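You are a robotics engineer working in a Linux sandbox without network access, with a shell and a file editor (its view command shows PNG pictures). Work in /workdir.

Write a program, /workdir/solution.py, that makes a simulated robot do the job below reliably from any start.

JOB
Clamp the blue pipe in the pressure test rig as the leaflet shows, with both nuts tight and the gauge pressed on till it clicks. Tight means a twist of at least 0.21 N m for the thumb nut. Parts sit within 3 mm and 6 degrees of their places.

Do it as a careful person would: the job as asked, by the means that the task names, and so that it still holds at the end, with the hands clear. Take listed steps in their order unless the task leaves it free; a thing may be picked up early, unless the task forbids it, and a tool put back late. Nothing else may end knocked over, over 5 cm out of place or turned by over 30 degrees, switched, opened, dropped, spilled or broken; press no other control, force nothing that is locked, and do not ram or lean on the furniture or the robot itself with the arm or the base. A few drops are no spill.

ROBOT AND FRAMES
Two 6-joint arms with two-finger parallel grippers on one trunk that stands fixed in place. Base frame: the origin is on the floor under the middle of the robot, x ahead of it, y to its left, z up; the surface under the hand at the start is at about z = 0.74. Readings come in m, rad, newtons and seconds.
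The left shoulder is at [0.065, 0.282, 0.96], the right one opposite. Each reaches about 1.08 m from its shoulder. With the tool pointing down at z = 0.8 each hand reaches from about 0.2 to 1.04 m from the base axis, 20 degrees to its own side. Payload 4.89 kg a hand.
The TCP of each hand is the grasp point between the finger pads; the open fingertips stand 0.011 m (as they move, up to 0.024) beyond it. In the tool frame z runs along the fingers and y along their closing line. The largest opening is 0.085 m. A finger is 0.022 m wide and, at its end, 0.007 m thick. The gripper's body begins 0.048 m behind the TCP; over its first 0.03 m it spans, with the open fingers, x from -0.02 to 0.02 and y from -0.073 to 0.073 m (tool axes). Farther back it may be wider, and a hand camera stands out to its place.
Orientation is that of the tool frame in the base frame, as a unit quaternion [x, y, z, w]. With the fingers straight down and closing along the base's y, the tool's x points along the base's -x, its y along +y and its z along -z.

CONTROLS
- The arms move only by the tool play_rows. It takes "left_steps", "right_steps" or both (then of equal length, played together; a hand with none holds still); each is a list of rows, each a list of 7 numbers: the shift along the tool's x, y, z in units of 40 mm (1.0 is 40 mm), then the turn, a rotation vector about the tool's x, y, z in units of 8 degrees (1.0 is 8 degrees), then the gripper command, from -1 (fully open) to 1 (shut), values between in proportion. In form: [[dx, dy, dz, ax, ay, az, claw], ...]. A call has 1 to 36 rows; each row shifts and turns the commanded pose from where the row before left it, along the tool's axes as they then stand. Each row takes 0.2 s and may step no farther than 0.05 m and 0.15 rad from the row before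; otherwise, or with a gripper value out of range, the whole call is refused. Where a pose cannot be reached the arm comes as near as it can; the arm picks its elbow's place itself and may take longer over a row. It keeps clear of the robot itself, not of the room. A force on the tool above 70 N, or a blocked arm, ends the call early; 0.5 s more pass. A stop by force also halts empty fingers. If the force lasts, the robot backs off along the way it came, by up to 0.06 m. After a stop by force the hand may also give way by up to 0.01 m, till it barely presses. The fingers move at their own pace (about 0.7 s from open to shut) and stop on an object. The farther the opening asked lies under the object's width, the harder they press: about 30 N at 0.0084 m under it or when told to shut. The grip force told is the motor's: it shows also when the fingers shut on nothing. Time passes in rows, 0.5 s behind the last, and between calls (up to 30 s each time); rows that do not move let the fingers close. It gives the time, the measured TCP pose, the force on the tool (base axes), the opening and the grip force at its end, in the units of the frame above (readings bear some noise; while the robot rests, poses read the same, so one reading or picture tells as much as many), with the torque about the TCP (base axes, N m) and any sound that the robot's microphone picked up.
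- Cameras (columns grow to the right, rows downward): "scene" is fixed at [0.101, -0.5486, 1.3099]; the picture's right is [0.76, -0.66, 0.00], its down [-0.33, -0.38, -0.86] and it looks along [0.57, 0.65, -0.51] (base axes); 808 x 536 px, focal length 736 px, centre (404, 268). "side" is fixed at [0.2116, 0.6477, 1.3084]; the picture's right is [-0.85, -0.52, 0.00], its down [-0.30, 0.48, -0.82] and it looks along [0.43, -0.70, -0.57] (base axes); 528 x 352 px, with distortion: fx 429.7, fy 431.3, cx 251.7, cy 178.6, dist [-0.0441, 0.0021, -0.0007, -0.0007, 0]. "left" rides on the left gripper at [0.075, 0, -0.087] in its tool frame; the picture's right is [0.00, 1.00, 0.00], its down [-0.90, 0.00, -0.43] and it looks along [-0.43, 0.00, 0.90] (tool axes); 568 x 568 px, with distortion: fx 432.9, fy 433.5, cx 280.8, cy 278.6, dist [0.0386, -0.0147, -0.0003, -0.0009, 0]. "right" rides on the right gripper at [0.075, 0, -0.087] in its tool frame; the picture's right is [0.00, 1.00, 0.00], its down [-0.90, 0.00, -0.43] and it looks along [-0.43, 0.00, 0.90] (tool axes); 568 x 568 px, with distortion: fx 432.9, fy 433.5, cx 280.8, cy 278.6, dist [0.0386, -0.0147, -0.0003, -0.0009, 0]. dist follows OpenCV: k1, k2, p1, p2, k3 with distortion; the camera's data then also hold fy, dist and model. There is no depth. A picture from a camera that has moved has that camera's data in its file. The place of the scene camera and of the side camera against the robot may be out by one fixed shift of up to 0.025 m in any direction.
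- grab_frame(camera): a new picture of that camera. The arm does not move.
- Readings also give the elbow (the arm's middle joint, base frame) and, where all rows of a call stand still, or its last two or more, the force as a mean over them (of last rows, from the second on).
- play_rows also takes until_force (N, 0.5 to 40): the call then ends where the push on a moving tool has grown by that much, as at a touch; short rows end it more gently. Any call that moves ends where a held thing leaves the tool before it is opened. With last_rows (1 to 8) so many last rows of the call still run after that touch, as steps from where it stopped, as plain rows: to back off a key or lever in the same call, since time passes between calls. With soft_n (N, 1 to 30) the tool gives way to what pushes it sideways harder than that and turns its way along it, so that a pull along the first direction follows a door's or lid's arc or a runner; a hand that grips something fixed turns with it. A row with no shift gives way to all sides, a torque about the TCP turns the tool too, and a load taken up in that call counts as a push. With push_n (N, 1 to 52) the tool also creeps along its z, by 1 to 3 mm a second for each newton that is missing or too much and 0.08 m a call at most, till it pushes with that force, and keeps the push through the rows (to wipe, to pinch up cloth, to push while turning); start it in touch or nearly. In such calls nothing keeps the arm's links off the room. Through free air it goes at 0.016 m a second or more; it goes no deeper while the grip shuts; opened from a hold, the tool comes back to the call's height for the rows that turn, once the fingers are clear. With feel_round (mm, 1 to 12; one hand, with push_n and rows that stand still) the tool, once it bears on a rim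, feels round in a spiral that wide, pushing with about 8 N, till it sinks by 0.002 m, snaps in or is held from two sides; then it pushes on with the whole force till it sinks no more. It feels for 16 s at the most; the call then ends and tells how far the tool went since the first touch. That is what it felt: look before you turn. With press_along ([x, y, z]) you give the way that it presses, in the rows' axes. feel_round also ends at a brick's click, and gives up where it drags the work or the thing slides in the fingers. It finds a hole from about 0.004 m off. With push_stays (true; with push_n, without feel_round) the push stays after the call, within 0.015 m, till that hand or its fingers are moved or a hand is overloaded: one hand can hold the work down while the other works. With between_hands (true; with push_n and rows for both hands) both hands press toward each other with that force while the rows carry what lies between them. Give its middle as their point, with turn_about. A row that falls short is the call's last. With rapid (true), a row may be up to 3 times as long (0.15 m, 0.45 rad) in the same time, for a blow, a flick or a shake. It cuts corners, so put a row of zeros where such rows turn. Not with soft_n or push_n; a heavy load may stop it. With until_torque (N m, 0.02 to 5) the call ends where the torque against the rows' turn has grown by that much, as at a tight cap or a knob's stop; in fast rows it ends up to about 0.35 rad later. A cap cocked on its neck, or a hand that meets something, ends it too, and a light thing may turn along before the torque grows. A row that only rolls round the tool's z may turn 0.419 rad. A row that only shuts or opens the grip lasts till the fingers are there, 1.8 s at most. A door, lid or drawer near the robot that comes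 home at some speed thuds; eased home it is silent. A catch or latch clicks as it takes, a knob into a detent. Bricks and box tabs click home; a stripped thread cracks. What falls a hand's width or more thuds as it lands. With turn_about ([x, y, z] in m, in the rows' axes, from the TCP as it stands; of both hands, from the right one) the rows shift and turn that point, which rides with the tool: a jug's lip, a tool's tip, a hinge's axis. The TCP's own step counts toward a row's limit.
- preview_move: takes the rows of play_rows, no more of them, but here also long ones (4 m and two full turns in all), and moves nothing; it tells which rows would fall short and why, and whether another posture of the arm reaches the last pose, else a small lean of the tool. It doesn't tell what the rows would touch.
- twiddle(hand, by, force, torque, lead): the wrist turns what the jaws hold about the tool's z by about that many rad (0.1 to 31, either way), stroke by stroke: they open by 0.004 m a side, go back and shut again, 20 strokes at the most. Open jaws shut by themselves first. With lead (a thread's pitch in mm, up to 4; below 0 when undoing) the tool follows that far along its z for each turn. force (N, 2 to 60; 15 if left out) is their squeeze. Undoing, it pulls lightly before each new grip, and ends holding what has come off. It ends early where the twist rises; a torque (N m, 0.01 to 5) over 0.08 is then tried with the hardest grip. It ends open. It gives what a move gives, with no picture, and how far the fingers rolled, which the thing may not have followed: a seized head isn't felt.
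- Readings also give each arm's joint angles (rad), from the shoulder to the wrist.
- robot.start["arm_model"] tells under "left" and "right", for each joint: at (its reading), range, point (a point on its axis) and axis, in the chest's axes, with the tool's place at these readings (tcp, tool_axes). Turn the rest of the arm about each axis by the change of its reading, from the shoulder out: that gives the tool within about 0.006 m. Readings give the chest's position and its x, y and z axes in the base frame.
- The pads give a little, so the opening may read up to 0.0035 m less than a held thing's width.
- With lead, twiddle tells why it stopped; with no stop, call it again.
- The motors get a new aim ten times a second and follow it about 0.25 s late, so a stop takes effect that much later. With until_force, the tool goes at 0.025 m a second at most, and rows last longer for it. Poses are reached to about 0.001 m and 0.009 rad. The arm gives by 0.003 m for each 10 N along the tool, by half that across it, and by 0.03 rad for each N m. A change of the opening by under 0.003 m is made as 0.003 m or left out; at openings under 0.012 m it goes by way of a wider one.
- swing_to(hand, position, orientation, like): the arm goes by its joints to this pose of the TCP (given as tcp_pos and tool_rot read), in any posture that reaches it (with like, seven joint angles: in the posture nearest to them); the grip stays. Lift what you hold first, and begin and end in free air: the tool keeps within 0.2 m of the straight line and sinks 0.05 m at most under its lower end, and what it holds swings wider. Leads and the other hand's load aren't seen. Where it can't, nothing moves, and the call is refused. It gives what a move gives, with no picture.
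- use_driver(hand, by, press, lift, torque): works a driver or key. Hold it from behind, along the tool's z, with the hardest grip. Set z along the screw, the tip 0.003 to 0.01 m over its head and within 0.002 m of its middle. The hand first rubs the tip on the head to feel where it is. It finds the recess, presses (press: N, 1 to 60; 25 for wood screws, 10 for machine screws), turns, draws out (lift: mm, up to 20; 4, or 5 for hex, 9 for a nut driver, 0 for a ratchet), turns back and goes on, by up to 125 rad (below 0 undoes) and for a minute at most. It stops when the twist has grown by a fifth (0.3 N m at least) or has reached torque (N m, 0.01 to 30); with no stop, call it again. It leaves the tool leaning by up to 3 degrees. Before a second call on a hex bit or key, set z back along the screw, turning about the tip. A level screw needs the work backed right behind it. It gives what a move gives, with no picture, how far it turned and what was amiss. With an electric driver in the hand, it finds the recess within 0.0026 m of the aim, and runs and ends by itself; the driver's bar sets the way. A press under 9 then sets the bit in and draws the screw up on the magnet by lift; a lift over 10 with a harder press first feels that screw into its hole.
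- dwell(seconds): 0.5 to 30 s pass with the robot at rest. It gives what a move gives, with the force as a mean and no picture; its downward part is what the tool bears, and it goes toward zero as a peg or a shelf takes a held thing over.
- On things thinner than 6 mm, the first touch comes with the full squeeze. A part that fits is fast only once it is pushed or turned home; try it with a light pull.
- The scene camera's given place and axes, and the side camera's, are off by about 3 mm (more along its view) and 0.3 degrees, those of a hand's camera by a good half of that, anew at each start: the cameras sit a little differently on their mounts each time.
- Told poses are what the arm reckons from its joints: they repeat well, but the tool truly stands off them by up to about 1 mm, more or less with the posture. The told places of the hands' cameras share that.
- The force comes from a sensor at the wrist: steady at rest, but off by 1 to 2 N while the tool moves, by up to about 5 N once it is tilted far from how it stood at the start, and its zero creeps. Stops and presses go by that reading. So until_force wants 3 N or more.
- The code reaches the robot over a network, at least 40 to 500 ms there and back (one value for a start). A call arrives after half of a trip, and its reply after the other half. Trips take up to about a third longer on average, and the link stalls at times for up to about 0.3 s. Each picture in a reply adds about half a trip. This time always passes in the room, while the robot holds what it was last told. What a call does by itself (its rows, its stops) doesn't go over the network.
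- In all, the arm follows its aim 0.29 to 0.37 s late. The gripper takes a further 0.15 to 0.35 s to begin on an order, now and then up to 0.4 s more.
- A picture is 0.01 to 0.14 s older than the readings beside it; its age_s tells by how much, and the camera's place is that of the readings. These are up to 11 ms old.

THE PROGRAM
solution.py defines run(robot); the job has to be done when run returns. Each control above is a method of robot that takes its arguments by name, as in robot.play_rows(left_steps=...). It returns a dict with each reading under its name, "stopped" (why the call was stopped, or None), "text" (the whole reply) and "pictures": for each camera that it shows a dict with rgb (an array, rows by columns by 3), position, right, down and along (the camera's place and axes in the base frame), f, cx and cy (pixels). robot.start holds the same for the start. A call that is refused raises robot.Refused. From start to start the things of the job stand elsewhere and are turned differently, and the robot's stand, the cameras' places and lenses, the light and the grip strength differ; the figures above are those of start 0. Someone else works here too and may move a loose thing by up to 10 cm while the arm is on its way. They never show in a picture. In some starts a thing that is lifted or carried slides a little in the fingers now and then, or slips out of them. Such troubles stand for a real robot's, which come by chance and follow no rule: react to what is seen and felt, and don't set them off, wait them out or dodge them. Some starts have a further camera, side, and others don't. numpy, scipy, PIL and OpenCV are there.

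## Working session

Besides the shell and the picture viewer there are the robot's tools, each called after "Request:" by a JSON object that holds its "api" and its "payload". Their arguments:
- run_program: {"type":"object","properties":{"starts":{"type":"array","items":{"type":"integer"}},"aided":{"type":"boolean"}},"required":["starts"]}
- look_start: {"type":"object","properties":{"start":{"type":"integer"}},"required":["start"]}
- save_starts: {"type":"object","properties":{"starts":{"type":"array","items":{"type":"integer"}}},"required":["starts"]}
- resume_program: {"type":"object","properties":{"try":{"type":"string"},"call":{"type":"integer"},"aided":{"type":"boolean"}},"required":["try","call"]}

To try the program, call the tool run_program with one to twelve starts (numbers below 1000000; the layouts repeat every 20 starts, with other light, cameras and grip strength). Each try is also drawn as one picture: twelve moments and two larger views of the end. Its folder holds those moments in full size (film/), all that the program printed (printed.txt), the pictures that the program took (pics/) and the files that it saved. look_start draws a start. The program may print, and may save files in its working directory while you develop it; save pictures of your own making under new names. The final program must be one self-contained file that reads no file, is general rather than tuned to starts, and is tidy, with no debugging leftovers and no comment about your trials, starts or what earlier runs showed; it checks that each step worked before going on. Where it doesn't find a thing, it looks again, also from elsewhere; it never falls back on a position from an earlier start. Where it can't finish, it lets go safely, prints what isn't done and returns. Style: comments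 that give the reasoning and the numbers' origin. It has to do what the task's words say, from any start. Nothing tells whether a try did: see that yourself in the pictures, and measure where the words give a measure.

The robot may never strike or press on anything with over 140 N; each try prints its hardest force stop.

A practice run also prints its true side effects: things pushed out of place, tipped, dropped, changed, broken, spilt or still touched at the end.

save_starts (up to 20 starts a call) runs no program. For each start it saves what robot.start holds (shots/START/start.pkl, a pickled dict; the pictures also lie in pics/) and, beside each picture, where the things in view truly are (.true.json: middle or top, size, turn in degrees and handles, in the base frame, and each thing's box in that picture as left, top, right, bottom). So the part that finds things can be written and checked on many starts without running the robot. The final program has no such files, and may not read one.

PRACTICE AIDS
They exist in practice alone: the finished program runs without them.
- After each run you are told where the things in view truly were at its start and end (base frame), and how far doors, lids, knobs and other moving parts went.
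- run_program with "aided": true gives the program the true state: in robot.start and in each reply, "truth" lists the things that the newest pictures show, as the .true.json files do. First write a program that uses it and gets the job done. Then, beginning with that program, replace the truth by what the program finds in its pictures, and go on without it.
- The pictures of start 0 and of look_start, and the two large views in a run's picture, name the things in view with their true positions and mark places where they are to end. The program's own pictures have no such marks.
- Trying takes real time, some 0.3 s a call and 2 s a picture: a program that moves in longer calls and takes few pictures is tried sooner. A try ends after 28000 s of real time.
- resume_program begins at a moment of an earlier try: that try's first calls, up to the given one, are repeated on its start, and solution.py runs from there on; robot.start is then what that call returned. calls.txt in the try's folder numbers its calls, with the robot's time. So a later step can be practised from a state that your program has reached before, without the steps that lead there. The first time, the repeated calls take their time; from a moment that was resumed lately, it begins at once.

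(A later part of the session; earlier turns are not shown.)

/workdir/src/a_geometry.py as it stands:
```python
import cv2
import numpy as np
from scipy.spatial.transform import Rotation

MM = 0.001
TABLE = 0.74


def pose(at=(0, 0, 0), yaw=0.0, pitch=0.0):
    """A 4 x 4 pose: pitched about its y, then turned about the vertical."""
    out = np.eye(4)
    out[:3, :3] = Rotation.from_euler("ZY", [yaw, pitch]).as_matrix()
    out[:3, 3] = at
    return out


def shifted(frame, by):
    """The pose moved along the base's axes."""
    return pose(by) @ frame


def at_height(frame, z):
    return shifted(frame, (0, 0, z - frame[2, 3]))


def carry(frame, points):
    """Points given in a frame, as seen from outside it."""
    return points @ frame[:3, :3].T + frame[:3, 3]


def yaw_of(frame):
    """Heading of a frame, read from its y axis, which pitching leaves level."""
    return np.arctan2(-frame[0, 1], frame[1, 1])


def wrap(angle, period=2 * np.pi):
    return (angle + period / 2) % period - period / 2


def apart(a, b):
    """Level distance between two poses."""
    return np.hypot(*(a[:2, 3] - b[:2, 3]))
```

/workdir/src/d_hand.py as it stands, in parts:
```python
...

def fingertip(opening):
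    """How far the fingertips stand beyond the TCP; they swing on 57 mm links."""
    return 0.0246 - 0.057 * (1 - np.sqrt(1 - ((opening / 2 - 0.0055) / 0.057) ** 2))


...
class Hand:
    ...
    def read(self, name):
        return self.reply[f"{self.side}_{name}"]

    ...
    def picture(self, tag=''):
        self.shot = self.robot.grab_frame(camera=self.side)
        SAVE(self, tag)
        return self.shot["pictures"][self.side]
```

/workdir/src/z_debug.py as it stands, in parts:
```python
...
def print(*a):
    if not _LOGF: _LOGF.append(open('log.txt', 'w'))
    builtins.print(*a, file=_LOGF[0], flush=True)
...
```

View /workdir/tmp/a.png

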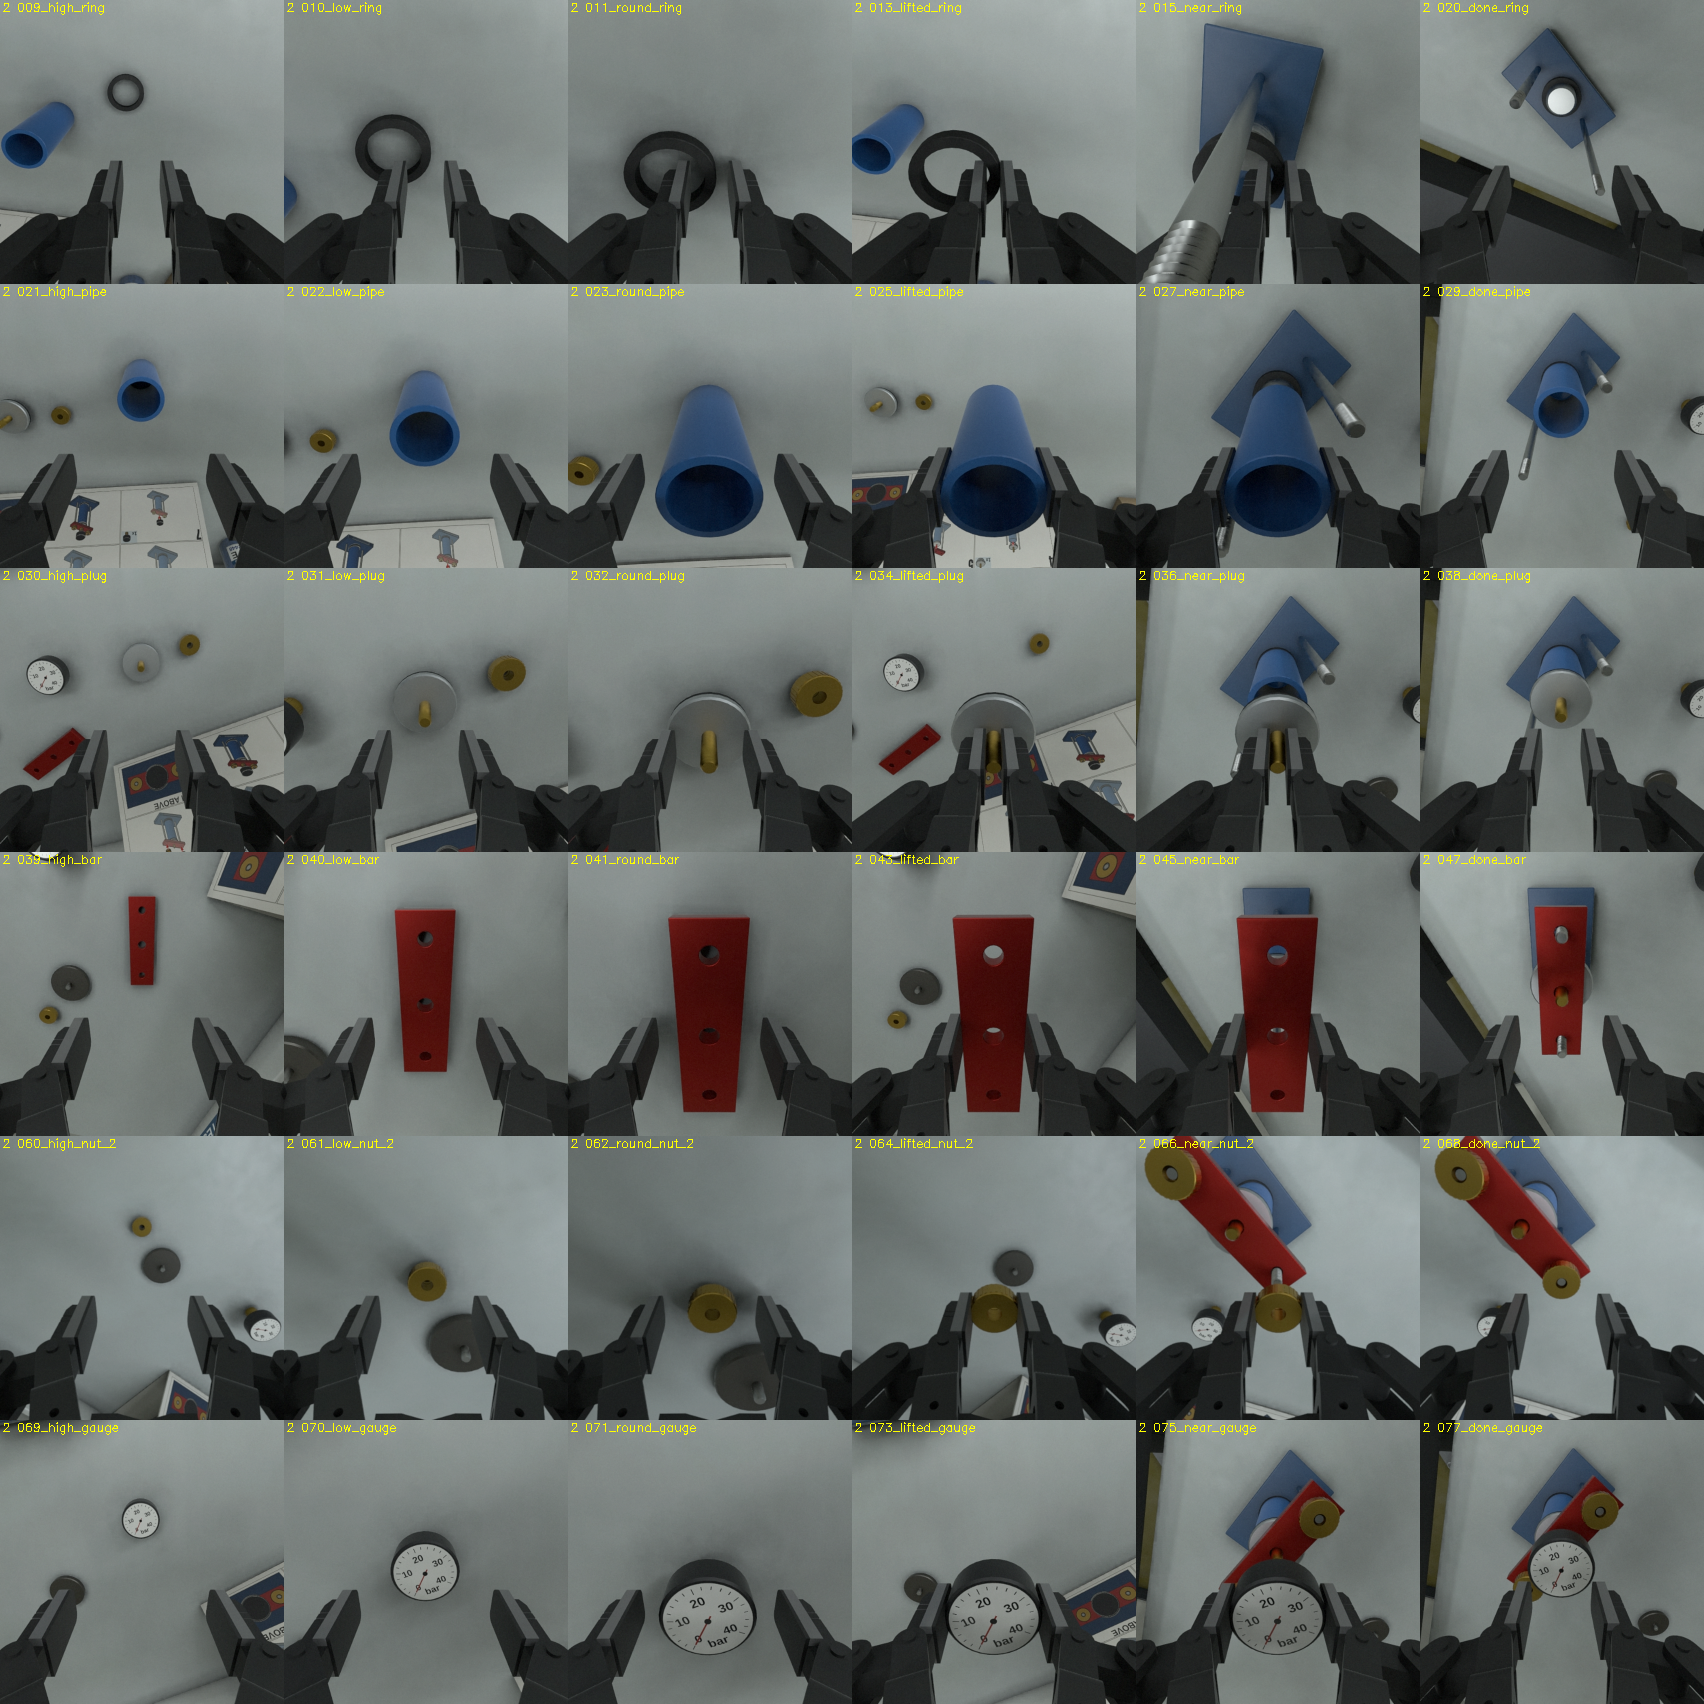

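```bash
cd /workdir; cat > src/b_shapes.py <<'EOF'
# What a surface looks like. PLAIN is the table's own grey, which bare metal shares; ANY tells nothing.
PLAIN, RED, BLUE, BRASS, DARK, METAL, ANY = range(7)


class Solid:
    """An upright cylinder (size: its radius) or box (its half sides) with round holes (x, radius); given in mm."""

    def __init__(self, colour, low, high, size, at=(0, 0), holes=()):
        self.colour, self.low, self.high = colour, low * MM, high * MM
        self.round = np.isscalar(size)
        self.size = np.multiply(size, MM)
        self.at = np.multiply(at, MM)
        self.holes = [(x * MM, radius * MM) for x, radius in holes]

    def hit(self, eye, ray):
        """How far each ray goes till it meets the solid; infinite if it misses. Both come axis by axis."""
        x, y = eye[0] - float(self.at[0]), eye[1] - float(self.at[1])

        def slab(low, high, start, way):
            a, b = (low - start) / way, (high - start) / way
            return np.minimum(a, b), np.maximum(a, b)

        def tube(x, radius):
            square = ray[0] * ray[0] + ray[1] * ray[1]
            middle = -(x * ray[0] + y * ray[1]) / square
            half = np.sqrt(middle * middle - (x * x + y * y - radius * radius) / square)
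            return middle - half, middle + half

        with np.errstate(all="ignore"):
            spans = [slab(self.low, self.high, eye[2], ray[2])]
            if self.round:
                spans.append(tube(x, float(self.size)))
            else:
                spans += [slab(-half, half, start, way) for half, start, way in zip(self.size.tolist(), (x, y), ray)]
            enter, leave = spans[0]
            for first, last in spans[1:]:
                enter, leave = np.maximum(enter, first), np.minimum(leave, last)
            for along, radius in self.holes:
                first, last = tube(x - along, radius)
                enter = np.where((first < enter) & (enter < last), last, enter)
            return np.where((enter < leave) & (leave > 0), enter, np.inf)

    def outline(self, eye, pitch):
        """Points `pitch` apart on all edges that could show from the eye, and the edges' directions there."""
        pieces = []

        def line(start, end):
            count = max(1, int(np.linalg.norm(np.subtract(end, start)) / pitch))
            way = np.subtract(end, start)
            pieces.append((start + np.outer((np.arange(count) + 0.5) / count, way), np.tile(way, (count, 1))))

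        for along, radius in self.holes + [(0, self.size)] * self.round:
            angle = np.linspace(0, 2 * np.pi, max(12, int(2 * np.pi * radius / pitch)), endpoint=False)
            cos, sin = np.cos(angle), np.sin(angle)
            for z in (self.low, self.high):
                pieces.append((np.c_[along + radius * cos, radius * sin, z + 0 * cos], np.c_[-sin, cos, 0 * cos]))
        if self.round:
            x, y = eye[:2] - self.at
            spread = np.arccos(min(1, self.size / np.hypot(x, y)))
            corners = [self.size * np.array([np.cos(a), np.sin(a)]) for a in np.arctan2(y, x) + (-spread, spread)]
        else:
            corners = [self.size * signs for signs in [(1, 1), (1, -1), (-1, -1), (-1, 1)]]
            for k in range(4):
                for z in (self.low, self.high):
                    line((*corners[k - 1], z), (*corners[k], z))
        for corner in corners:
            line((*corner, self.low), (*corner, self.high))
        points, ways = (np.vstack(part) for part in zip(*pieces))
        return points + (*self.at, 0), ways / np.linalg.norm(ways, axis=1, keepdims=True)


RODS = (-47, 47)
SHAPES = {
    "base": [Solid(BLUE, 0, 18, (75, 42)), Solid(METAL, 18, 46, 19.5)] + [Solid(METAL, 18, 180, 4, (x, 0)) for x in RODS],
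    "ring": [Solid(DARK, 0, 10, 27, holes=[(0, 20)])],
    "pipe": [Solid(BLUE, 0, 110, 25, holes=[(0, 20.5)])],
    "plug": [Solid(METAL, 0, 14, 19.5), Solid(DARK, 14, 17, 27), Solid(METAL, 17, 24, 27), Solid(BRASS, 24, 52, 5)],
    "bar": [Solid(RED, 0, 12, (64, 18), holes=[(-47, 5), (0, 6), (47, 5)])],
    "nut": [Solid(BRASS, 0, 4, 9, holes=[(0, 4.2)]), Solid(BRASS, 4, 15, 14, holes=[(0, 4.2)])],
    "gauge": [Solid(BRASS, 0, 18, 10.5), Solid(BRASS, 18, 28, 7), Solid(DARK, 28, 50, 25), Solid(METAL, 49, 50.1, 23)],
    "holder": [Solid(DARK, 0, 8, 30), Solid(METAL, 8, 22, 4)],
}


def cast(solids, frames, eye, rays):
    """Depth and colour of what each ray meets, for a stack of poses of the solids."""
    turns = frames[:, :3, :3].astype(np.float32)
    start = np.einsum("kji,kj->ik", turns, (eye - frames[:, :3, 3]).astype(np.float32))[:, :, None]
    ways = [turns[:, :, axis] @ rays.T.astype(np.float32) for axis in range(3)]
    depth = np.full(ways[0].shape, np.inf, np.float32)
    colour = np.full(depth.shape, PLAIN, np.int8)
    for solid in solids:
        reach = solid.hit(start, ways)
        colour[reach < depth] = solid.colour
        depth = np.minimum(depth, reach)
    return depth, colour
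EOF
cat > dev/v0.py <<'EOF'
import sys, pickle, glob, numpy as np, cv2
G = {}
for f in sys.argv[0:0] or ['a_geometry', 'b_shapes']:
    exec(open(f'/workdir/src/{f}.py').read(), G)
globals().update(G)
NAMES = {'pipe test base': 'base', 'seal ring': 'ring', 'water pipe': 'pipe', 'end plug': 'plug', 'clamp bar': 'bar', 'thumb nut': 'nut',
         'pressure gauge': 'gauge', 'gauge holder': 'holder', 'leaflet': 'leaflet', 'pellet jar': 'jar', 'retain box': 'box'}
def load(f): return pickle.load(open(f, 'rb'))
def truths(d):
    return [(NAMES[t['name']], pose(t['centre'][:2] + [t['foot_top_z'][0]], np.radians(t['yaw'])), t) for t in d['truth'] if t['name'] in NAMES]
EOF
cat > tmp/t1.py <<'EOF'
exec(open('/workdir/dev/v0.py').read())
# colour statistics per kind/colour, relative to the table
import collections
S = collections.defaultdict(list)
for s in range(12):
    for f in sorted(glob.glob(f'/workdir/runs/015_start{s}/s*.pkl')):
        if not any(k in f for k in ('survey', 'high', 'low', 'rig')): continue
        d = load(f); p = d['pic']
        K = np.array([[p['f'], 0, p['cx']], [0, p['fy'], p['cy']], [0, 0, 1]])
        im = cv2.undistort(p['rgb'], K, p['dist']).astype(np.float32)
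        im = cv2.GaussianBlur(im, (0, 0), 1)
        v, u = np.mgrid[10:320:2, 10:558:2]
        R = np.c_[p['right'], p['down'], p['along']]
        rays = np.stack([(u - p['cx']) / p['f'], (v - p['cy']) / p['fy'], 1 + 0 * u], -1).reshape(-1, 3) @ R.T
        px = im[v, u].reshape(-1, 3)
        table = np.median(px, 0)
        D = np.full(len(rays), np.inf); C = np.zeros(len(rays), int)
        names = [('table', 0)]
        for k, F, t in truths(d):
            if k not in SHAPES or t['tilt'] > 3: continue
            de, co = cast(SHAPES[k], F[None], p['position'], rays)
            for c in set(s_.colour for s_ in SHAPES[k]):
                names.append((k, c)); C[(de[0] < D) & (co[0] == c)] = len(names) - 1
            D = np.minimum(D, de[0])
        C = C.reshape(u.shape)
        for i, n in enumerate(names):
            m = cv2.erode((C == i).astype('uint8'), np.ones((5, 5)))
            if i == 0:
                m &= cv2.dilate((C > 0).astype('uint8'), np.ones((11, 11)))
            q = px[m.ravel() > 0] / table
            if len(q): S[n].append(np.c_[q[np.random.randint(len(q), size=40)], np.full(40, table.mean())])
pickle.dump({k: np.vstack(v) for k, v in S.items()}, open('/workdir/tmp/colstats.pkl', 'wb'))
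np.set_printoptions(precision=2, suppress=True, linewidth=200)
for n, v in S.items():
    q = np.vstack(v); r, g, b, T = q.T; top = q[:, :3].max(1)
    P = [1, 5, 25, 50, 75, 95, 99]
    print(n, len(q), 'max', np.percentile(top, P), '\n    r-g', np.percentile((r - g) / (top + .1), P), 'b-g', np.percentile((b - g) / (top + .1), P))
print(np.percentile(T, P))
EOF
time python3 tmp/t1.py
```

```text
('table', 0) 12520 max [0.37 0.54 0.74 0.83 0.93 1.09 1.22] 
    r-g [-0.06 -0.02 -0.01 -0.    0.    0.01  0.07] b-g [-0.04 -0.02 -0.    0.    0.01  0.02  0.03]
('base', 2) 7120 max [0.27 0.36 0.48 0.57 0.64 0.77 0.84] 
    r-g [-0.2  -0.18 -0.17 -0.15 -0.12 -0.07 -0.03] b-g [0.05 0.14 0.22 0.25 0.26 0.28 0.29]
('base', 5) 5160 max [0.22 0.31 0.45 0.55 0.67 1.39 1.82] 
    r-g [-0.22 -0.18 -0.04  0.01  0.02  0.04  0.25] b-g [-0.37 -0.06 -0.02  0.    0.06  0.25  0.3 ]
('ring', 4) 2880 max [0.07 0.09 0.17 0.23 0.29 0.36 0.4 ] 
    r-g [-0.06 -0.03  0.    0.01  0.02  0.03  0.05] b-g [-0.03 -0.01  0.    0.01  0.02  0.04  0.07]
('pipe', 2) 4680 max [0.15 0.23 0.51 0.66 0.79 0.98 1.07] 
    r-g [-0.28 -0.26 -0.22 -0.19 -0.16 -0.08 -0.03] b-g [0.06 0.16 0.29 0.33 0.36 0.4  0.42]
('plug', 3) 3360 max [0.24 0.37 0.54 0.63 0.77 1.16 1.98] 
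    r-g [0.04 0.09 0.18 0.2  0.21 0.63 0.71] b-g [-0.47 -0.46 -0.43 -0.4  -0.33 -0.11 -0.04]
('plug', 5) 4760 max [0.51 0.6  0.68 0.76 0.9  1.33 1.74] 
    r-g [-0.05 -0.01  0.01  0.02  0.03  0.08  0.16] b-g [-0.07 -0.05 -0.02 -0.    0.02  0.04  0.05]
('bar', 1) 5080 max [0.41 0.5  0.58 0.67 0.82 1.34 1.55] 
    r-g [0.27 0.61 0.71 0.72 0.74 0.75 0.76] b-g [-0.05 -0.04 -0.03 -0.03 -0.02 -0.01 -0.  ]
('nut', 3) 7120 max [0.24 0.36 0.54 0.59 0.68 1.1  1.71] 
    r-g [0.12 0.17 0.2  0.21 0.22 0.23 0.34] b-g [-0.47 -0.46 -0.45 -0.43 -0.41 -0.33 -0.19]
('holder', 4) 2560 max [0.24 0.26 0.29 0.32 0.38 0.52 0.58] 
    r-g [0.   0.02 0.04 0.05 0.05 0.06 0.07] b-g [-0.11 -0.09 -0.08 -0.06 -0.04 -0.02 -0.01]
('gauge', 4) 2480 max [0.17 0.18 0.22 0.26 0.34 0.59 0.85] 
    r-g [-0.06 -0.03 -0.01 -0.    0.01  0.03  0.03] b-g [-0.03 -0.02 -0.    0.01  0.02  0.03  0.04]
('gauge', 5) 2960 max [0.53 0.85 1.15 1.29 1.41 1.53 2.14] 
    r-g [-0.05  0.02  0.03  0.03  0.03  0.07  0.15] b-g [-0.03 -0.02 -0.01 -0.01 -0.01  0.    0.01]
('gauge', 3) 40 max [0.46 0.46 0.49 0.51 0.52 0.53 0.54] 
    r-g [0.13 0.14 0.18 0.19 0.19 0.2  0.2 ] b-g [-0.45 -0.45 -0.44 -0.43 -0.41 -0.28 -0.25]
('holder', 5) 440 max [0.17 0.18 0.4  0.5  0.66 0.73 1.03] 
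    r-g [0.   0.01 0.02 0.02 0.03 0.05 0.05] b-g [-0.09 -0.07 -0.04 -0.04 -0.02  0.01  0.02]
[ 99.08  99.08 109.21 120.87 129.83 133.27 133.27]
real	0m5.244s
user	0m5.307s
sys	0m0.547s
```

```bash
cd /workdir; cat > tmp/t2.py <<'EOF'
exec(open('/workdir/dev/v0.py').read())
exec(open('/workdir/src/d_hand.py').read().split('def clearance')[0])
def fingers(opening):
    half, tip = opening / 2 / MM, -fingertip(opening) / MM
    out = []
    for sign in (-1, 1):
        for depth, inner, outer, low, high in [(12.5, half - 1, half + 9, tip - 1.5, tip + 40), (15, half - 1, half + 17, tip + 20, tip + 50), (21, half*.6, 33+half*.9, tip + 36, 60)]:
            out.append(Solid(ANY, low, high, (depth, (outer - inner) / 2), (0, sign * (inner + outer) / 2)))
    return out + [Solid(ANY, 45, 80, (22, 60))]
ims=[]
r='/workdir/runs/015_start2/'
for f in ['s000_survey','s010_low_ring','s013_lifted_ring','s025_lifted_pipe','s031_low_plug','s040_low_bar','s064_lifted_nut_2','s070_low_gauge']:
    d = load(r+f+'.pkl'); p = d['pic']
    K = np.array([[p['f'], 0, p['cx']], [0, p['fy'], p['cy']], [0, 0, 1]])
    im = cv2.undistort(p['rgb'], K, p['dist']); im=(255*(im/255)**.6).astype('uint8')
    v, u = np.mgrid[0:568, 0:568]
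    R = np.c_[p['right'], p['down'], p['along']]
    rays = np.stack([(u - p['cx']) / p['f'], (v - p['cy']) / p['fy'], 1 + 0 * u], -1).reshape(-1, 3) @ R.T
    w=d['last'][d['side']+'_grip_width']; print(f,w)
    de, co = cast(fingers(w), d['frame'][None], p['position'], rays)
    m=(co[0]==ANY).reshape(568,568).astype('uint8')
    im[cv2.morphologyEx(m,cv2.MORPH_GRADIENT,np.ones((2,2)))>0]=(0,255,0)
    ims.append(im[270:])
cv2.imwrite('/workdir/tmp/a.png',np.vstack([np.hstack(ims[i:i+2]) for i in range(0,8,2)])[:,:,::-1])
EOF
python3 tmp/t2.py
```

```text
s000_survey 0.0852
s010_low_ring 0.0224
s013_lifted_ring 0.0092
s025_lifted_pipe 0.0497
s031_low_plug 0.0408
s040_low_bar 0.0605
s064_lifted_nut_2 0.0272
s070_low_gauge 0.0747
```

View /workdir/tmp/a.png

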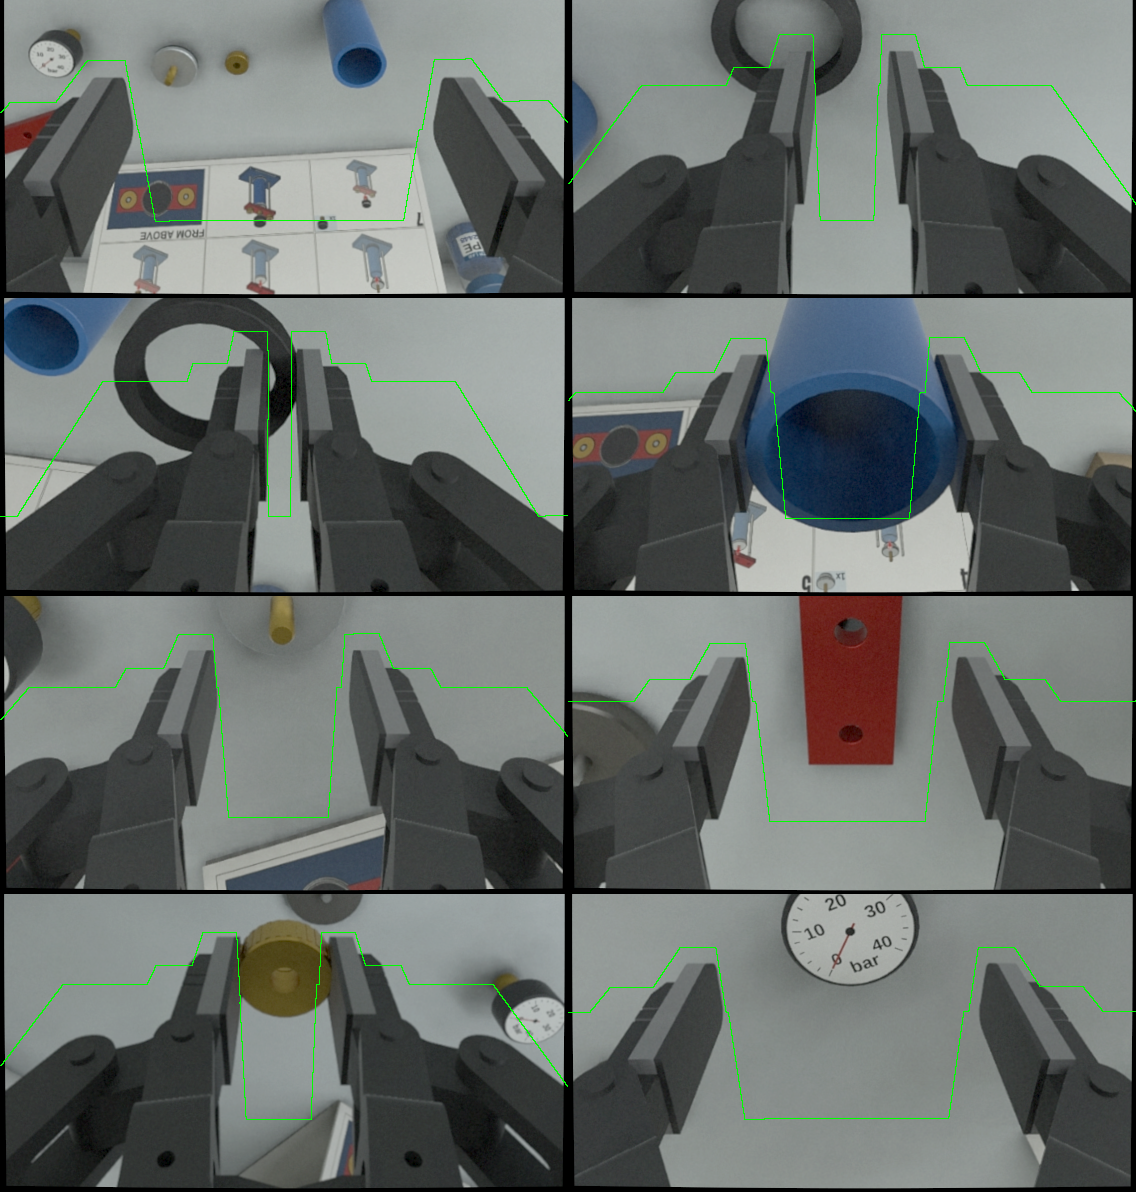

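```bash
cd /workdir; python3 - <<'EOF'
s = open('src/d_hand.py').read()
a = s.index("def fingertip"); b = s.index("def clearance")
tip = s[a:b]
open('src/d_hand.py', 'w').write(s[:a] + s[b:])
t = open('src/b_shapes.py').read()
t += '''

''' + tip + '''def fingers(opening):
    """Boxes in the hand's frame that cover, with a margin, what the hand hides from its camera."""
    half, tip = opening / 2 / MM, -fingertip(opening) / MM
    solids = [Solid(ANY, 60, 80, (22, 60))]
    for depth, inner, outer, low, high in [(12.5, half - 1, half + 9, tip - 1.5, tip + 40),
                                           (14, half, half + 16, tip + 20, tip + 50),
                                           (20, 0.7 * half, half + 22, tip + 42, 65),
                                           (18, half + 15, 0.8 * half + 45, tip + 48, 65)]:
        solids += [Solid(ANY, low, high, (depth, (outer - inner) / 2), (0, sign * (inner + outer) / 2)) for sign in (-1, 1)]
    return solids


class Thing:
    """A shape at a pose. Its frame lies at the middle of its foot."""

    def __init__(self, kind, frame):
        self.kind, self.frame, self.solids = kind, frame, SHAPES[kind]

    def at(self, frame):
        return Thing(self.kind, frame)
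'''
open('src/b_shapes.py', 'w').write(t)
EOF
cat > src/c_vision.py <<'EOF'
# Hue of each paint as (red - green, blue - green) over brightness, once the table is made grey.
HUES = {RED: (0.72, -0.03), BLUE: (-0.16, 0.27), BRASS: (0.21, -0.43)}
BORDER = 8


def ramp(value, low, high):
    return np.clip((value - low) / (high - low), 0, 1)


def twisted(frame, twist):
    """The pose shifted and turned about its own origin by six numbers in the outer axes."""
    out = shifted(frame, twist[:3])
    out[:3, :3] = Rotation.from_rotvec(twist[3:]).as_matrix() @ frame[:3, :3]
    return out


class View:
    """A hand camera's picture, freed of distortion and sorted into colours."""

    def __init__(self, picture, hand, frame, opening):
        self.hand, self.frame, self.fingers = hand, frame, fingers(opening)
        self.focal = np.array([picture["f"], picture["fy"]])
        self.centre = np.array([picture["cx"], picture["cy"]])
        lens = np.vstack([np.c_[np.diag(self.focal), self.centre], (0, 0, 1)])
        rgb = cv2.undistort(picture["rgb"], lens, np.array(picture["dist"], float)).astype(np.float32)
        self.size = np.array(rgb.shape[1::-1])
        pixels = rgb[::4, ::4].reshape(-1, 3)
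        bright = pixels.max(axis=1)
        greyish = (np.ptp(pixels, axis=1) < 0.25 * bright) & (bright > 0.5 * np.percentile(bright, 90))
        self.rgb = cv2.GaussianBlur(rgb / np.median(pixels[greyish], axis=0), (0, 0), 0.8)
        bright = self.rgb.max(axis=2)
        hue = (self.rgb[..., [0, 2]] - self.rgb[..., [1]]) / (bright[..., None] + 0.1)
        self.looks = np.zeros((ANY + 1, *bright.shape), np.float32)
        for colour, (a, b) in HUES.items():
            share = (hue[..., 0] * a + hue[..., 1] * b) / (a * a + b * b)
            astray = abs(hue[..., 0] * b - hue[..., 1] * a) / (a * a + b * b)
            self.looks[colour] = ramp(share, 0.3, 0.6) * ramp(astray, 0.4, 0.22)
        neutral = ramp(np.hypot(hue[..., 0], hue[..., 1]), 0.2, 0.1)
        self.looks[DARK] = neutral * ramp(bright, 0.55, 0.38)
        self.looks[PLAIN] = neutral - self.looks[DARK]
        self.looks[METAL] = neutral - 0.5 * self.looks[DARK]

    @property
    def camera(self):
        return self.frame @ self.hand.mount

    @property
    def eye(self):
        return self.camera[:3, 3]

    def project(self, points):
        """Pixels and depths of points in the base frame."""
        local = carry(np.linalg.inv(self.camera), points)
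        return local[..., :2] / np.maximum(local[..., 2:], 0.01) * self.focal + self.centre, local[..., 2]

    def rays(self, pixels):
        return np.c_[(pixels - self.centre) / self.focal, np.ones(len(pixels))] @ self.camera[:3, :3].T

    def inside(self, pixels):
        return np.all((pixels >= BORDER) & (pixels < self.size - BORDER), axis=-1)

    def expect(self, things, pixels):
        """Depth and colour that the fingers and these things should give at these pixels."""
        rays = self.rays(pixels)
        depth, colour = cast(self.fingers, self.frame[None], self.eye, rays)
        for thing in things:
            reach, paint = cast(thing.solids, thing.frame[None], self.eye, rays)
            depth, colour = np.minimum(reach, depth), np.where(reach < depth, paint, colour)
        return depth[0], colour[0]

    def edges(self, thing, others, span):
        """Pair points on the thing's visible edges with the picture's edges up to `span` pixels to either side.

        Gives the points, the edges' normals in the picture, the pixels found and how sure each is."""
        pitch = max(1.5 * MM, 6 * np.linalg.norm(thing.frame[:3, 3] - self.eye) / self.focal[0])
        eye = carry(np.linalg.inv(thing.frame), self.eye)
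        local, ways = (np.vstack(part) for part in zip(*(solid.outline(eye, pitch) for solid in thing.solids)))
        pixels, depth = self.project(carry(thing.frame, local))
        normals = (self.project(carry(thing.frame, local + 0.1 * MM * ways))[0] - pixels)[:, ::-1] * (1, -1)
        normals /= np.linalg.norm(normals, axis=1, keepdims=True) + 1e-9
        sides = [self.expect([thing, *others], pixels + sign * normals) for sign in (-1, 1)]
        (depth_a, colour_a), (depth_b, colour_b) = sides
        keep = (self.inside(pixels) & (depth > 0.03) & (np.minimum(depth_a, depth_b) > depth - 2.5 * MM)
                & (colour_a != colour_b) & (colour_a != ANY) & (colour_b != ANY))
        # The edge is told by the nearer side's colour, unless that is bare metal.
        by_a = np.where(depth_a < depth_b, ~np.isin(colour_a, (METAL, PLAIN)), np.isin(colour_b, (METAL, PLAIN)))
        telling = np.where(by_a, colour_a, colour_b)
        keep &= ~np.isin(telling, (METAL, PLAIN))
        normals = np.where(by_a[:, None], normals, -normals)[keep]
        local, pixels, telling = local[keep], pixels[keep], telling[keep]
        steps = np.arange(-span - 2, span + 2.1, 0.5)
        x, y = np.moveaxis(pixels[:, None] + steps[:, None] * normals[:, None], 2, 0)
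        rgb = np.stack([map_coordinates(self.rgb[..., k], [y, x], order=1, mode="nearest") for k in range(3)], axis=2)
        paint = map_coordinates(self.looks, [telling[:, None] + 0 * x, y, x], order=1, mode="nearest")
        slope = np.linalg.norm(rgb[:, 5:-3] - rgb[:, 3:-5], axis=2)
        ends = ramp(paint[:, :-8] - paint[:, 8:], 0.1, 0.6)
        steps = steps[4:-4]
        peak = (slope[:, 1:-1] >= slope[:, :-2]) & (slope[:, 1:-1] > slope[:, 2:])
        best = 1 + np.argmax(peak * (slope * ends / (1 + (steps / span) ** 2))[:, 1:-1], axis=1)
        rows = np.arange(len(best))
        before, top, after = (slope[rows, best + k] for k in (-1, 0, 1))
        offset = steps[best] + np.clip(0.25 * (before - after) / np.minimum(before - 2 * top + after, -1e-6), -0.25, 0.25)
        sure = peak[rows, best - 1] * ends[rows, best] * ramp(top, 0.01, 0.05)
        return local, normals, pixels + offset[:, None] * normals, sure


def freedom(shift=(0, 0, 0), turn=(0, 0, 0), axes=np.eye(3)):
    """How far a fit may shift (mm) and turn (degrees) a pose along these axes: one twist to a column."""
    return np.kron(np.eye(2), axes) * np.r_[np.multiply(shift, MM), np.radians(turn)]


ON_TABLE = freedom((10, 10, 0), (0, 0, 10))
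MOUNTING = freedom((2, 2, 2), (0.2, 0.2, 0.2))


def fit(thing, views, others, free=ON_TABLE, spans=(8, 4, 3), calibrate=False):
    """Move a thing till its edges lie on the pictures' edges. Gives it and the share of its edges that were found.

    With `calibrate`, the camera's mount on the hand is fitted along with it."""
    hand, start, mount = views[0].hand, thing.frame, views[0].hand.mount
    amounts = np.zeros(12)
    for span in spans:
        pairs = [view.edges(thing, others, span) for view in views]
        sure = np.concatenate([pair[3] for pair in pairs])
        if len(sure) < 6:
            return thing, 0.0
        for softness in np.geomspace(span / 2, max(0.7, span / 5), 4):
            misses, slopes = [], []
            for view, (local, normals, found, _) in zip(views, pairs):
                points = carry(thing.frame, local)
                pixels, depth = view.project(points)
                misses.append(np.sum((found - pixels) * normals, axis=1))
                pull = np.c_[normals * view.focal, -np.sum(normals * (pixels - view.centre), axis=1)] / depth[:, None]
                pull = pull @ view.camera[:3, :3].T
                axes = view.frame[:3, :3]
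                slopes.append(np.c_[np.c_[pull, np.cross(points - thing.frame[:3, 3], pull)] @ free,
                                    -np.c_[pull @ axes, np.cross(points - view.eye, pull) @ axes] @ MOUNTING * calibrate])
            miss, slope = np.concatenate(misses), np.vstack(slopes)
            weight = sure / (1 + (miss / softness) ** 2) ** 2
            amounts += np.linalg.solve(slope.T * weight @ slope + np.eye(12), slope.T @ (weight * miss) - amounts)
            thing = thing.at(twisted(start, free @ amounts[:6]))
            if calibrate:
                hand.mount = twisted(mount, MOUNTING @ amounts[6:])
    return thing, float(np.mean((sure > 0.3) & (abs(miss) < 1.5)))
EOF
sed -i 's/^from scipy.spatial.transform import Rotation/from scipy.ndimage import map_coordinates\nfrom scipy.spatial.transform import Rotation/' src/a_geometry.py
cat > dev/v0.py <<'EOF'
import sys, pickle, glob, time, numpy as np, cv2
np.set_printoptions(precision=2, suppress=True, linewidth=200)
for f in ['a_geometry', 'b_shapes', 'c_vision']:
    exec(compile(open(f'/workdir/src/{f}.py').read(), f, 'exec'))
NAMES = {'pipe test base': 'base', 'seal ring': 'ring', 'water pipe': 'pipe', 'end plug': 'plug', 'clamp bar': 'bar', 'thumb nut': 'nut',
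         'pressure gauge': 'gauge', 'gauge holder': 'holder', 'leaflet': 'leaflet', 'pellet jar': 'jar', 'retain box': 'box'}
def load(f): return pickle.load(open(f, 'rb'))
def truths(d):
    return [(NAMES[t['name']], pose(t['centre'][:2] + [t['foot_top_z'][0]], np.radians(t['yaw'])), t) for t in d['truth'] if t['name'] in NAMES]
NOMINAL = np.eye(4); NOMINAL[:3, :3] = np.c_[(0, 1, 0), (.9026, 0, .4305), (.4305, 0, -.9026)]; NOMINAL[:3, 3] = (-.075, 0, .087)
NOMINAL[:3, :3] = Rotation.from_matrix(NOMINAL[:3, :3]).as_matrix()
class H:
    def __init__(s): s.mount = NOMINAL.copy()
def told(p):
    C = np.eye(4); C[:3, :3] = Rotation.from_matrix(np.c_[p['right'], p['down'], p['along']]).as_matrix(); C[:3, 3] = p['position']; return C
def view(d, hand, use_told=False):
    frame = told(d['pic']) @ np.linalg.inv(NOMINAL) if use_told else d['frame']
    return View(d['pic'], hand, frame, d['last'][d['side'] + '_grip_width'])
def files(s, pat='*', run='015'): return sorted(glob.glob(f'/workdir/runs/{run}_start{s}/s[0-9]*_{pat}.pkl'))
def draw(v, things, others=(), span=3, scale=2, crop=None, gamma=.7):
    im = (255 * np.clip(v.rgb / 1.5, 0, 1) ** gamma).astype('uint8')
    im = cv2.resize(im, None, fx=scale, fy=scale, interpolation=cv2.INTER_CUBIC); P = []
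    for t in things:
        local, n, found, sure = v.edges(t, [o for o in list(others) + list(things) if o is not t], span)
        px = v.project(carry(t.frame, local))[0]; P.append(px)
        for a, b, s in zip(px, found, sure):
            ok = s > .3 and np.linalg.norm(a - b) < 1.5
            cv2.circle(im, tuple(np.round(((a + .5) * scale - .5) * 16).astype(int)), 16, (0, 255, 0) if ok else (255, 0, 255), -1, cv2.LINE_AA, 4)
    if crop:
        c = v.project(carry(things[0].frame, np.array([0, 0, things[0].solids[-1].high / 2])))[0] * scale
        im = cv2.getRectSubPix(im, (crop, crop), tuple(map(float, c)))
    return im
def sheet(ims, cols, out='/workdir/tmp/a.png'):
    ims = list(ims)
    while len(ims) % cols: ims.append(ims[0] * 0)
    cv2.imwrite(out, np.vstack([np.hstack(ims[i:i + cols]) for i in range(0, len(ims), cols)])[:, :, ::-1])
def label(im, text): cv2.putText(im, text, (2, 12), 0, 0.42, (255, 255, 0)); return im
EOF
cat > tmp/t3.py <<'EOF'
exec(open('/workdir/dev/v0.py').read())
for s in range(12):
    ds = [load(f) for f in files(s, 'rig')]
    for k in range(0, len(ds), 3):
        for use_told in (0, 1):
            h = H(); vs = [view(d, h, use_told) for d in ds[k:k + 3]]
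            things = [Thing(k_, F) for k_, F, t in truths(ds[k]) if k_ in SHAPES]
            base = [t for t in things if t.kind == 'base'][0]; others = [t for t in things if t is not base]
            t0 = time.time()
            b, q = fit(base, vs, others, calibrate=True, spans=(10, 6, 3, 3))
            single = [fit(b, [v], others, spans=(3, 3))[0].frame[:2, 3] - b.frame[:2, 3] for v in vs]
            print(s, ds[k]['side'][0], len(ds[k]['placed']), use_told, 'err', (b.frame - base.frame)[:2, 3] / MM, f'{np.degrees(wrap(yaw_of(b.frame) - yaw_of(base.frame))):.2f} q {q:.2f}', 'mount', (h.mount - NOMINAL)[:3, 3] / MM,
                  np.degrees(Rotation.from_matrix(h.mount[:3, :3] @ NOMINAL[:3, :3].T).as_rotvec()), 'views', np.linalg.norm(single, axis=1) / MM, f'{time.time() - t0:.1f}s')
        if s == 2 and k == 0: sheet([draw(v, [b], others, crop=640) for v in vs], 3)
EOF
python3 tmp/t3.py
```

```text
0 l 0 0 err [ 0.23 -0.62] -0.20 q 0.85 mount [ 0.33 -1.22  0.15] [ 0.11  0.07 -0.01] views [0.18 0.07 0.19] 0.1s
0 l 0 1 err [ 0.89 -1.83] -0.21 q 0.86 mount [ 0.61 -0.92  0.33] [ 0.02  0.07 -0.01] views [0.18 0.06 0.16] 0.1s
0 r 6 0 err [ 0.55 -1.03] 0.12 q 0.86 mount [-2.89  0.45  5.49] [-0.18 -0.1   0.01] views [0.13 0.65 0.05] 0.1s
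0 r 6 1 err [2.05 0.05] -0.02 q 0.86 mount [-2.36 -0.71  5.77] [-0.02 -0.   -0.01] views [0.67 0.18 0.01] 0.1s
1 l 0 0 err [-0.4   0.32] 0.27 q 0.94 mount [ 0.06 -0.4   0.15] [ 0.07  0.02 -0.01] views [0.1  0.11 0.16] 0.1s
1 l 0 1 err [0.5  0.12] 0.27 q 0.94 mount [-0.19 -0.21  0.08] [ 0.01 -0.06 -0.01] views [0.12 0.19 0.24] 0.1s
1 r 4 0 err [-0.25 -0.15] 0.23 q 0.94 mount [-1.27  0.45  3.63] [0.08 0.02 0.01] views [0.26 0.05 0.21] 0.1s
1 r 4 1 err [-0.87  0.33] 0.10 q 0.95 mount [-1.25  0.58  3.48] [ 0.07 -0.02  0.01] views [0.05 0.01 0.36] 0.1s
2 l 0 0 err [ 0.19 -0.08] 0.24 q 0.88 mount [ 0.23 -0.47  1.27] [-0.03  0.03 -0.01] views [0.27 0.1  0.09] 0.1s
2 l 0 1 err [0.76 0.71] 0.16 q 0.87 mount [ 0.08 -0.58  1.15] [ 0.01 -0.01 -0.01] views [0.38 0.17 0.13] 0.1s
2 r 5 0 err [-0.17 -0.39] -0.00 q 0.93 mount [ 1.03 -1.29  3.64] [ 0.06 -0.2  -0.02] views [0.04 0.05 0.24] 0.1s
2 r 5 1 err [-1.11  0.17] -0.08 q 0.93 mount [ 0.68 -0.86  3.83] [ 0.05 -0.21 -0.01] views [0.04 0.07 0.24] 0.1s
3 l 0 0 err [-0.06  0.56] -0.30 q 0.89 mount [ 0.2  -1.78  3.6 ] [ 0.18  0.02 -0.02] views [0.11 0.11 0.11] 0.1s
3 l 0 1 err [-0.16  0.82] -0.16 q 0.88 mount [ 0.34 -1.19  3.7 ] [ 0.09 -0.04 -0.02] views [0.1  0.14 0.17] 0.1s
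3 r 4 0 err [ 0.05 -0.11] -0.38 q 0.96 mount [-0.36 -0.71  0.43] [ 0.05 -0.04 -0.01] views [0.06 0.08 0.17] 0.1s
3 r 4 1 err [-0.62 -0.89] -0.27 q 0.94 mount [-0.28 -0.73  0.17] [ 0.03 -0.11 -0.01] views [0.19 0.09 0.16] 0.1s
4 l 0 0 err [-0.24  0.65] 0.04 q 0.93 mount [-1.03  0.41  4.64] [ 0.01 -0.03  0.  ] views [0.11 0.19 0.16] 0.1s
4 l 0 1 err [0.68 0.5 ] -0.03 q 0.92 mount [-1.3   0.13  4.61] [ 0.07 -0.07 -0.  ] views [0.15 0.26 0.13] 0.1s
4 r 3 0 err [-0.1   0.33] 0.02 q 0.93 mount [2.22 0.16 2.45] [-0.02  0.03  0.  ] views [0.49 0.28 0.3 ] 0.1s
4 r 3 1 err [-0.49  0.81] -0.09 q 0.94 mount [2.35 0.4  2.18] [-0.07 -0.02  0.01] views [0.28 0.18 0.18] 0.1s
5 l 0 0 err [ 0.43 -0.08] -0.11 q 0.89 mount [ 1.46 -1.14  0.06] [-0.13 -0.22 -0.01] views [0.05 0.04 0.03] 0.1s
5 l 0 1 err [-0.15  0.48] -0.14 q 0.89 mount [ 1.67 -1.24  0.64] [-0.11 -0.16 -0.02] views [0.26 0.21 0.11] 0.1s
6 r 0 0 err [0.28 0.31] -0.35 q 0.92 mount [-0.28 -0.25  2.39] [ 0.13  0.02 -0.01] views [0.07 0.06 0.11] 0.1s
6 r 0 1 err [-0.13 -1.09] -0.39 q 0.92 mount [-0.21  0.14  2.46] [ 0.04  0.01 -0.01] views [0.12 0.13 0.16] 0.1s
7 l 0 0 err [0.42 0.15] -0.04 q 0.91 mount [-0.14  1.34  0.85] [-0.06 -0.01  0.02] views [0.03 0.04 0.03] 0.1s
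7 l 0 1 err [1.01 0.56] -0.06 q 0.89 mount [0.28 1.   1.27] [-0.    0.01  0.01] views [0.05 0.05 0.08] 0.1s
8 l 0 0 err [ 0.08 -0.12] 0.44 q 0.87 mount [-1.32  0.59  0.41] [-0.02 -0.07  0.01] views [0.23 0.34 0.16] 0.1s
8 l 0 1 err [-0.72 -0.03] 0.42 q 0.87 mount [-1.06  0.91  1.03] [-0.08 -0.    0.01] views [0.1  0.13 0.11] 0.1s
9 l 0 0 err [-0.66  0.45] -0.35 q 0.89 mount [-0.87 -1.78  1.26] [ 0.26 -0.22 -0.02] views [0.3  0.13 0.2 ] 0.1s
9 l 0 1 err [ 0.33 -0.  ] -0.39 q 0.90 mount [ 0.16 -1.83  1.12] [ 0.27 -0.07 -0.03] views [0.08 0.03 0.05] 0.1s
9 r 4 0 err [-1.88  0.45] -0.27 q 0.86 mount [-0.39  0.21  0.19] [-0.01  0.02  0.  ] views [0.05 0.05 0.18] 0.1s
9 r 4 1 err [-2.11  1.01] -0.32 q 0.85 mount [-0.35  0.04  0.17] [-0.02 -0.08  0.  ] views [0.07 0.21 0.19] 0.1s
10 l 0 0 err [-1.31  0.15] -0.36 q 0.90 mount [-1.58  1.1   4.27] [-0.1  -0.27  0.01] views [0.54 0.57 0.53] 0.1s
10 l 0 1 err [-1.02  0.32] -0.55 q 0.88 mount [-0.71  0.66  4.32] [-0.03 -0.09  0.01] views [0.1  0.06 0.15] 0.1s
10 r 5 0 err [-0.36 -0.38] -0.20 q 0.87 mount [2.28 0.51 1.61] [ 0.08 -0.05  0.01] views [0.1  0.04 0.03] 0.1s
10 r 5 1 err [-1.29 -0.23] -0.45 q 0.90 mount [3.05 0.6  1.58] [ 0.02 -0.09  0.01] views [0.23 0.05 0.04] 0.1s
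11 l 0 0 err [-0.02 -0.3 ] -0.43 q 0.83 mount [-0.14  1.62  5.61] [0.02 0.17 0.02] views [0.4  0.41 0.28] 0.1s
11 l 0 1 err [ 0.09 -0.16] -0.54 q 0.84 mount [0.06 2.1  5.27] [0.03 0.12 0.03] views [0.02 0.05 0.03] 0.1s
11 r 6 0 err [0.3  0.26] -0.32 q 0.79 mount [-1.35  0.31 -0.11] [-0.1   0.06  0.  ] views [0.15 0.08 1.06] 0.1s
11 r 6 1 err [0.9 1.4] -0.35 q 0.84 mount [-1.14 -0.66 -0.27] [ 0.12  0.02 -0.01] views [0.03 0.01 0.53] 0.1s
```

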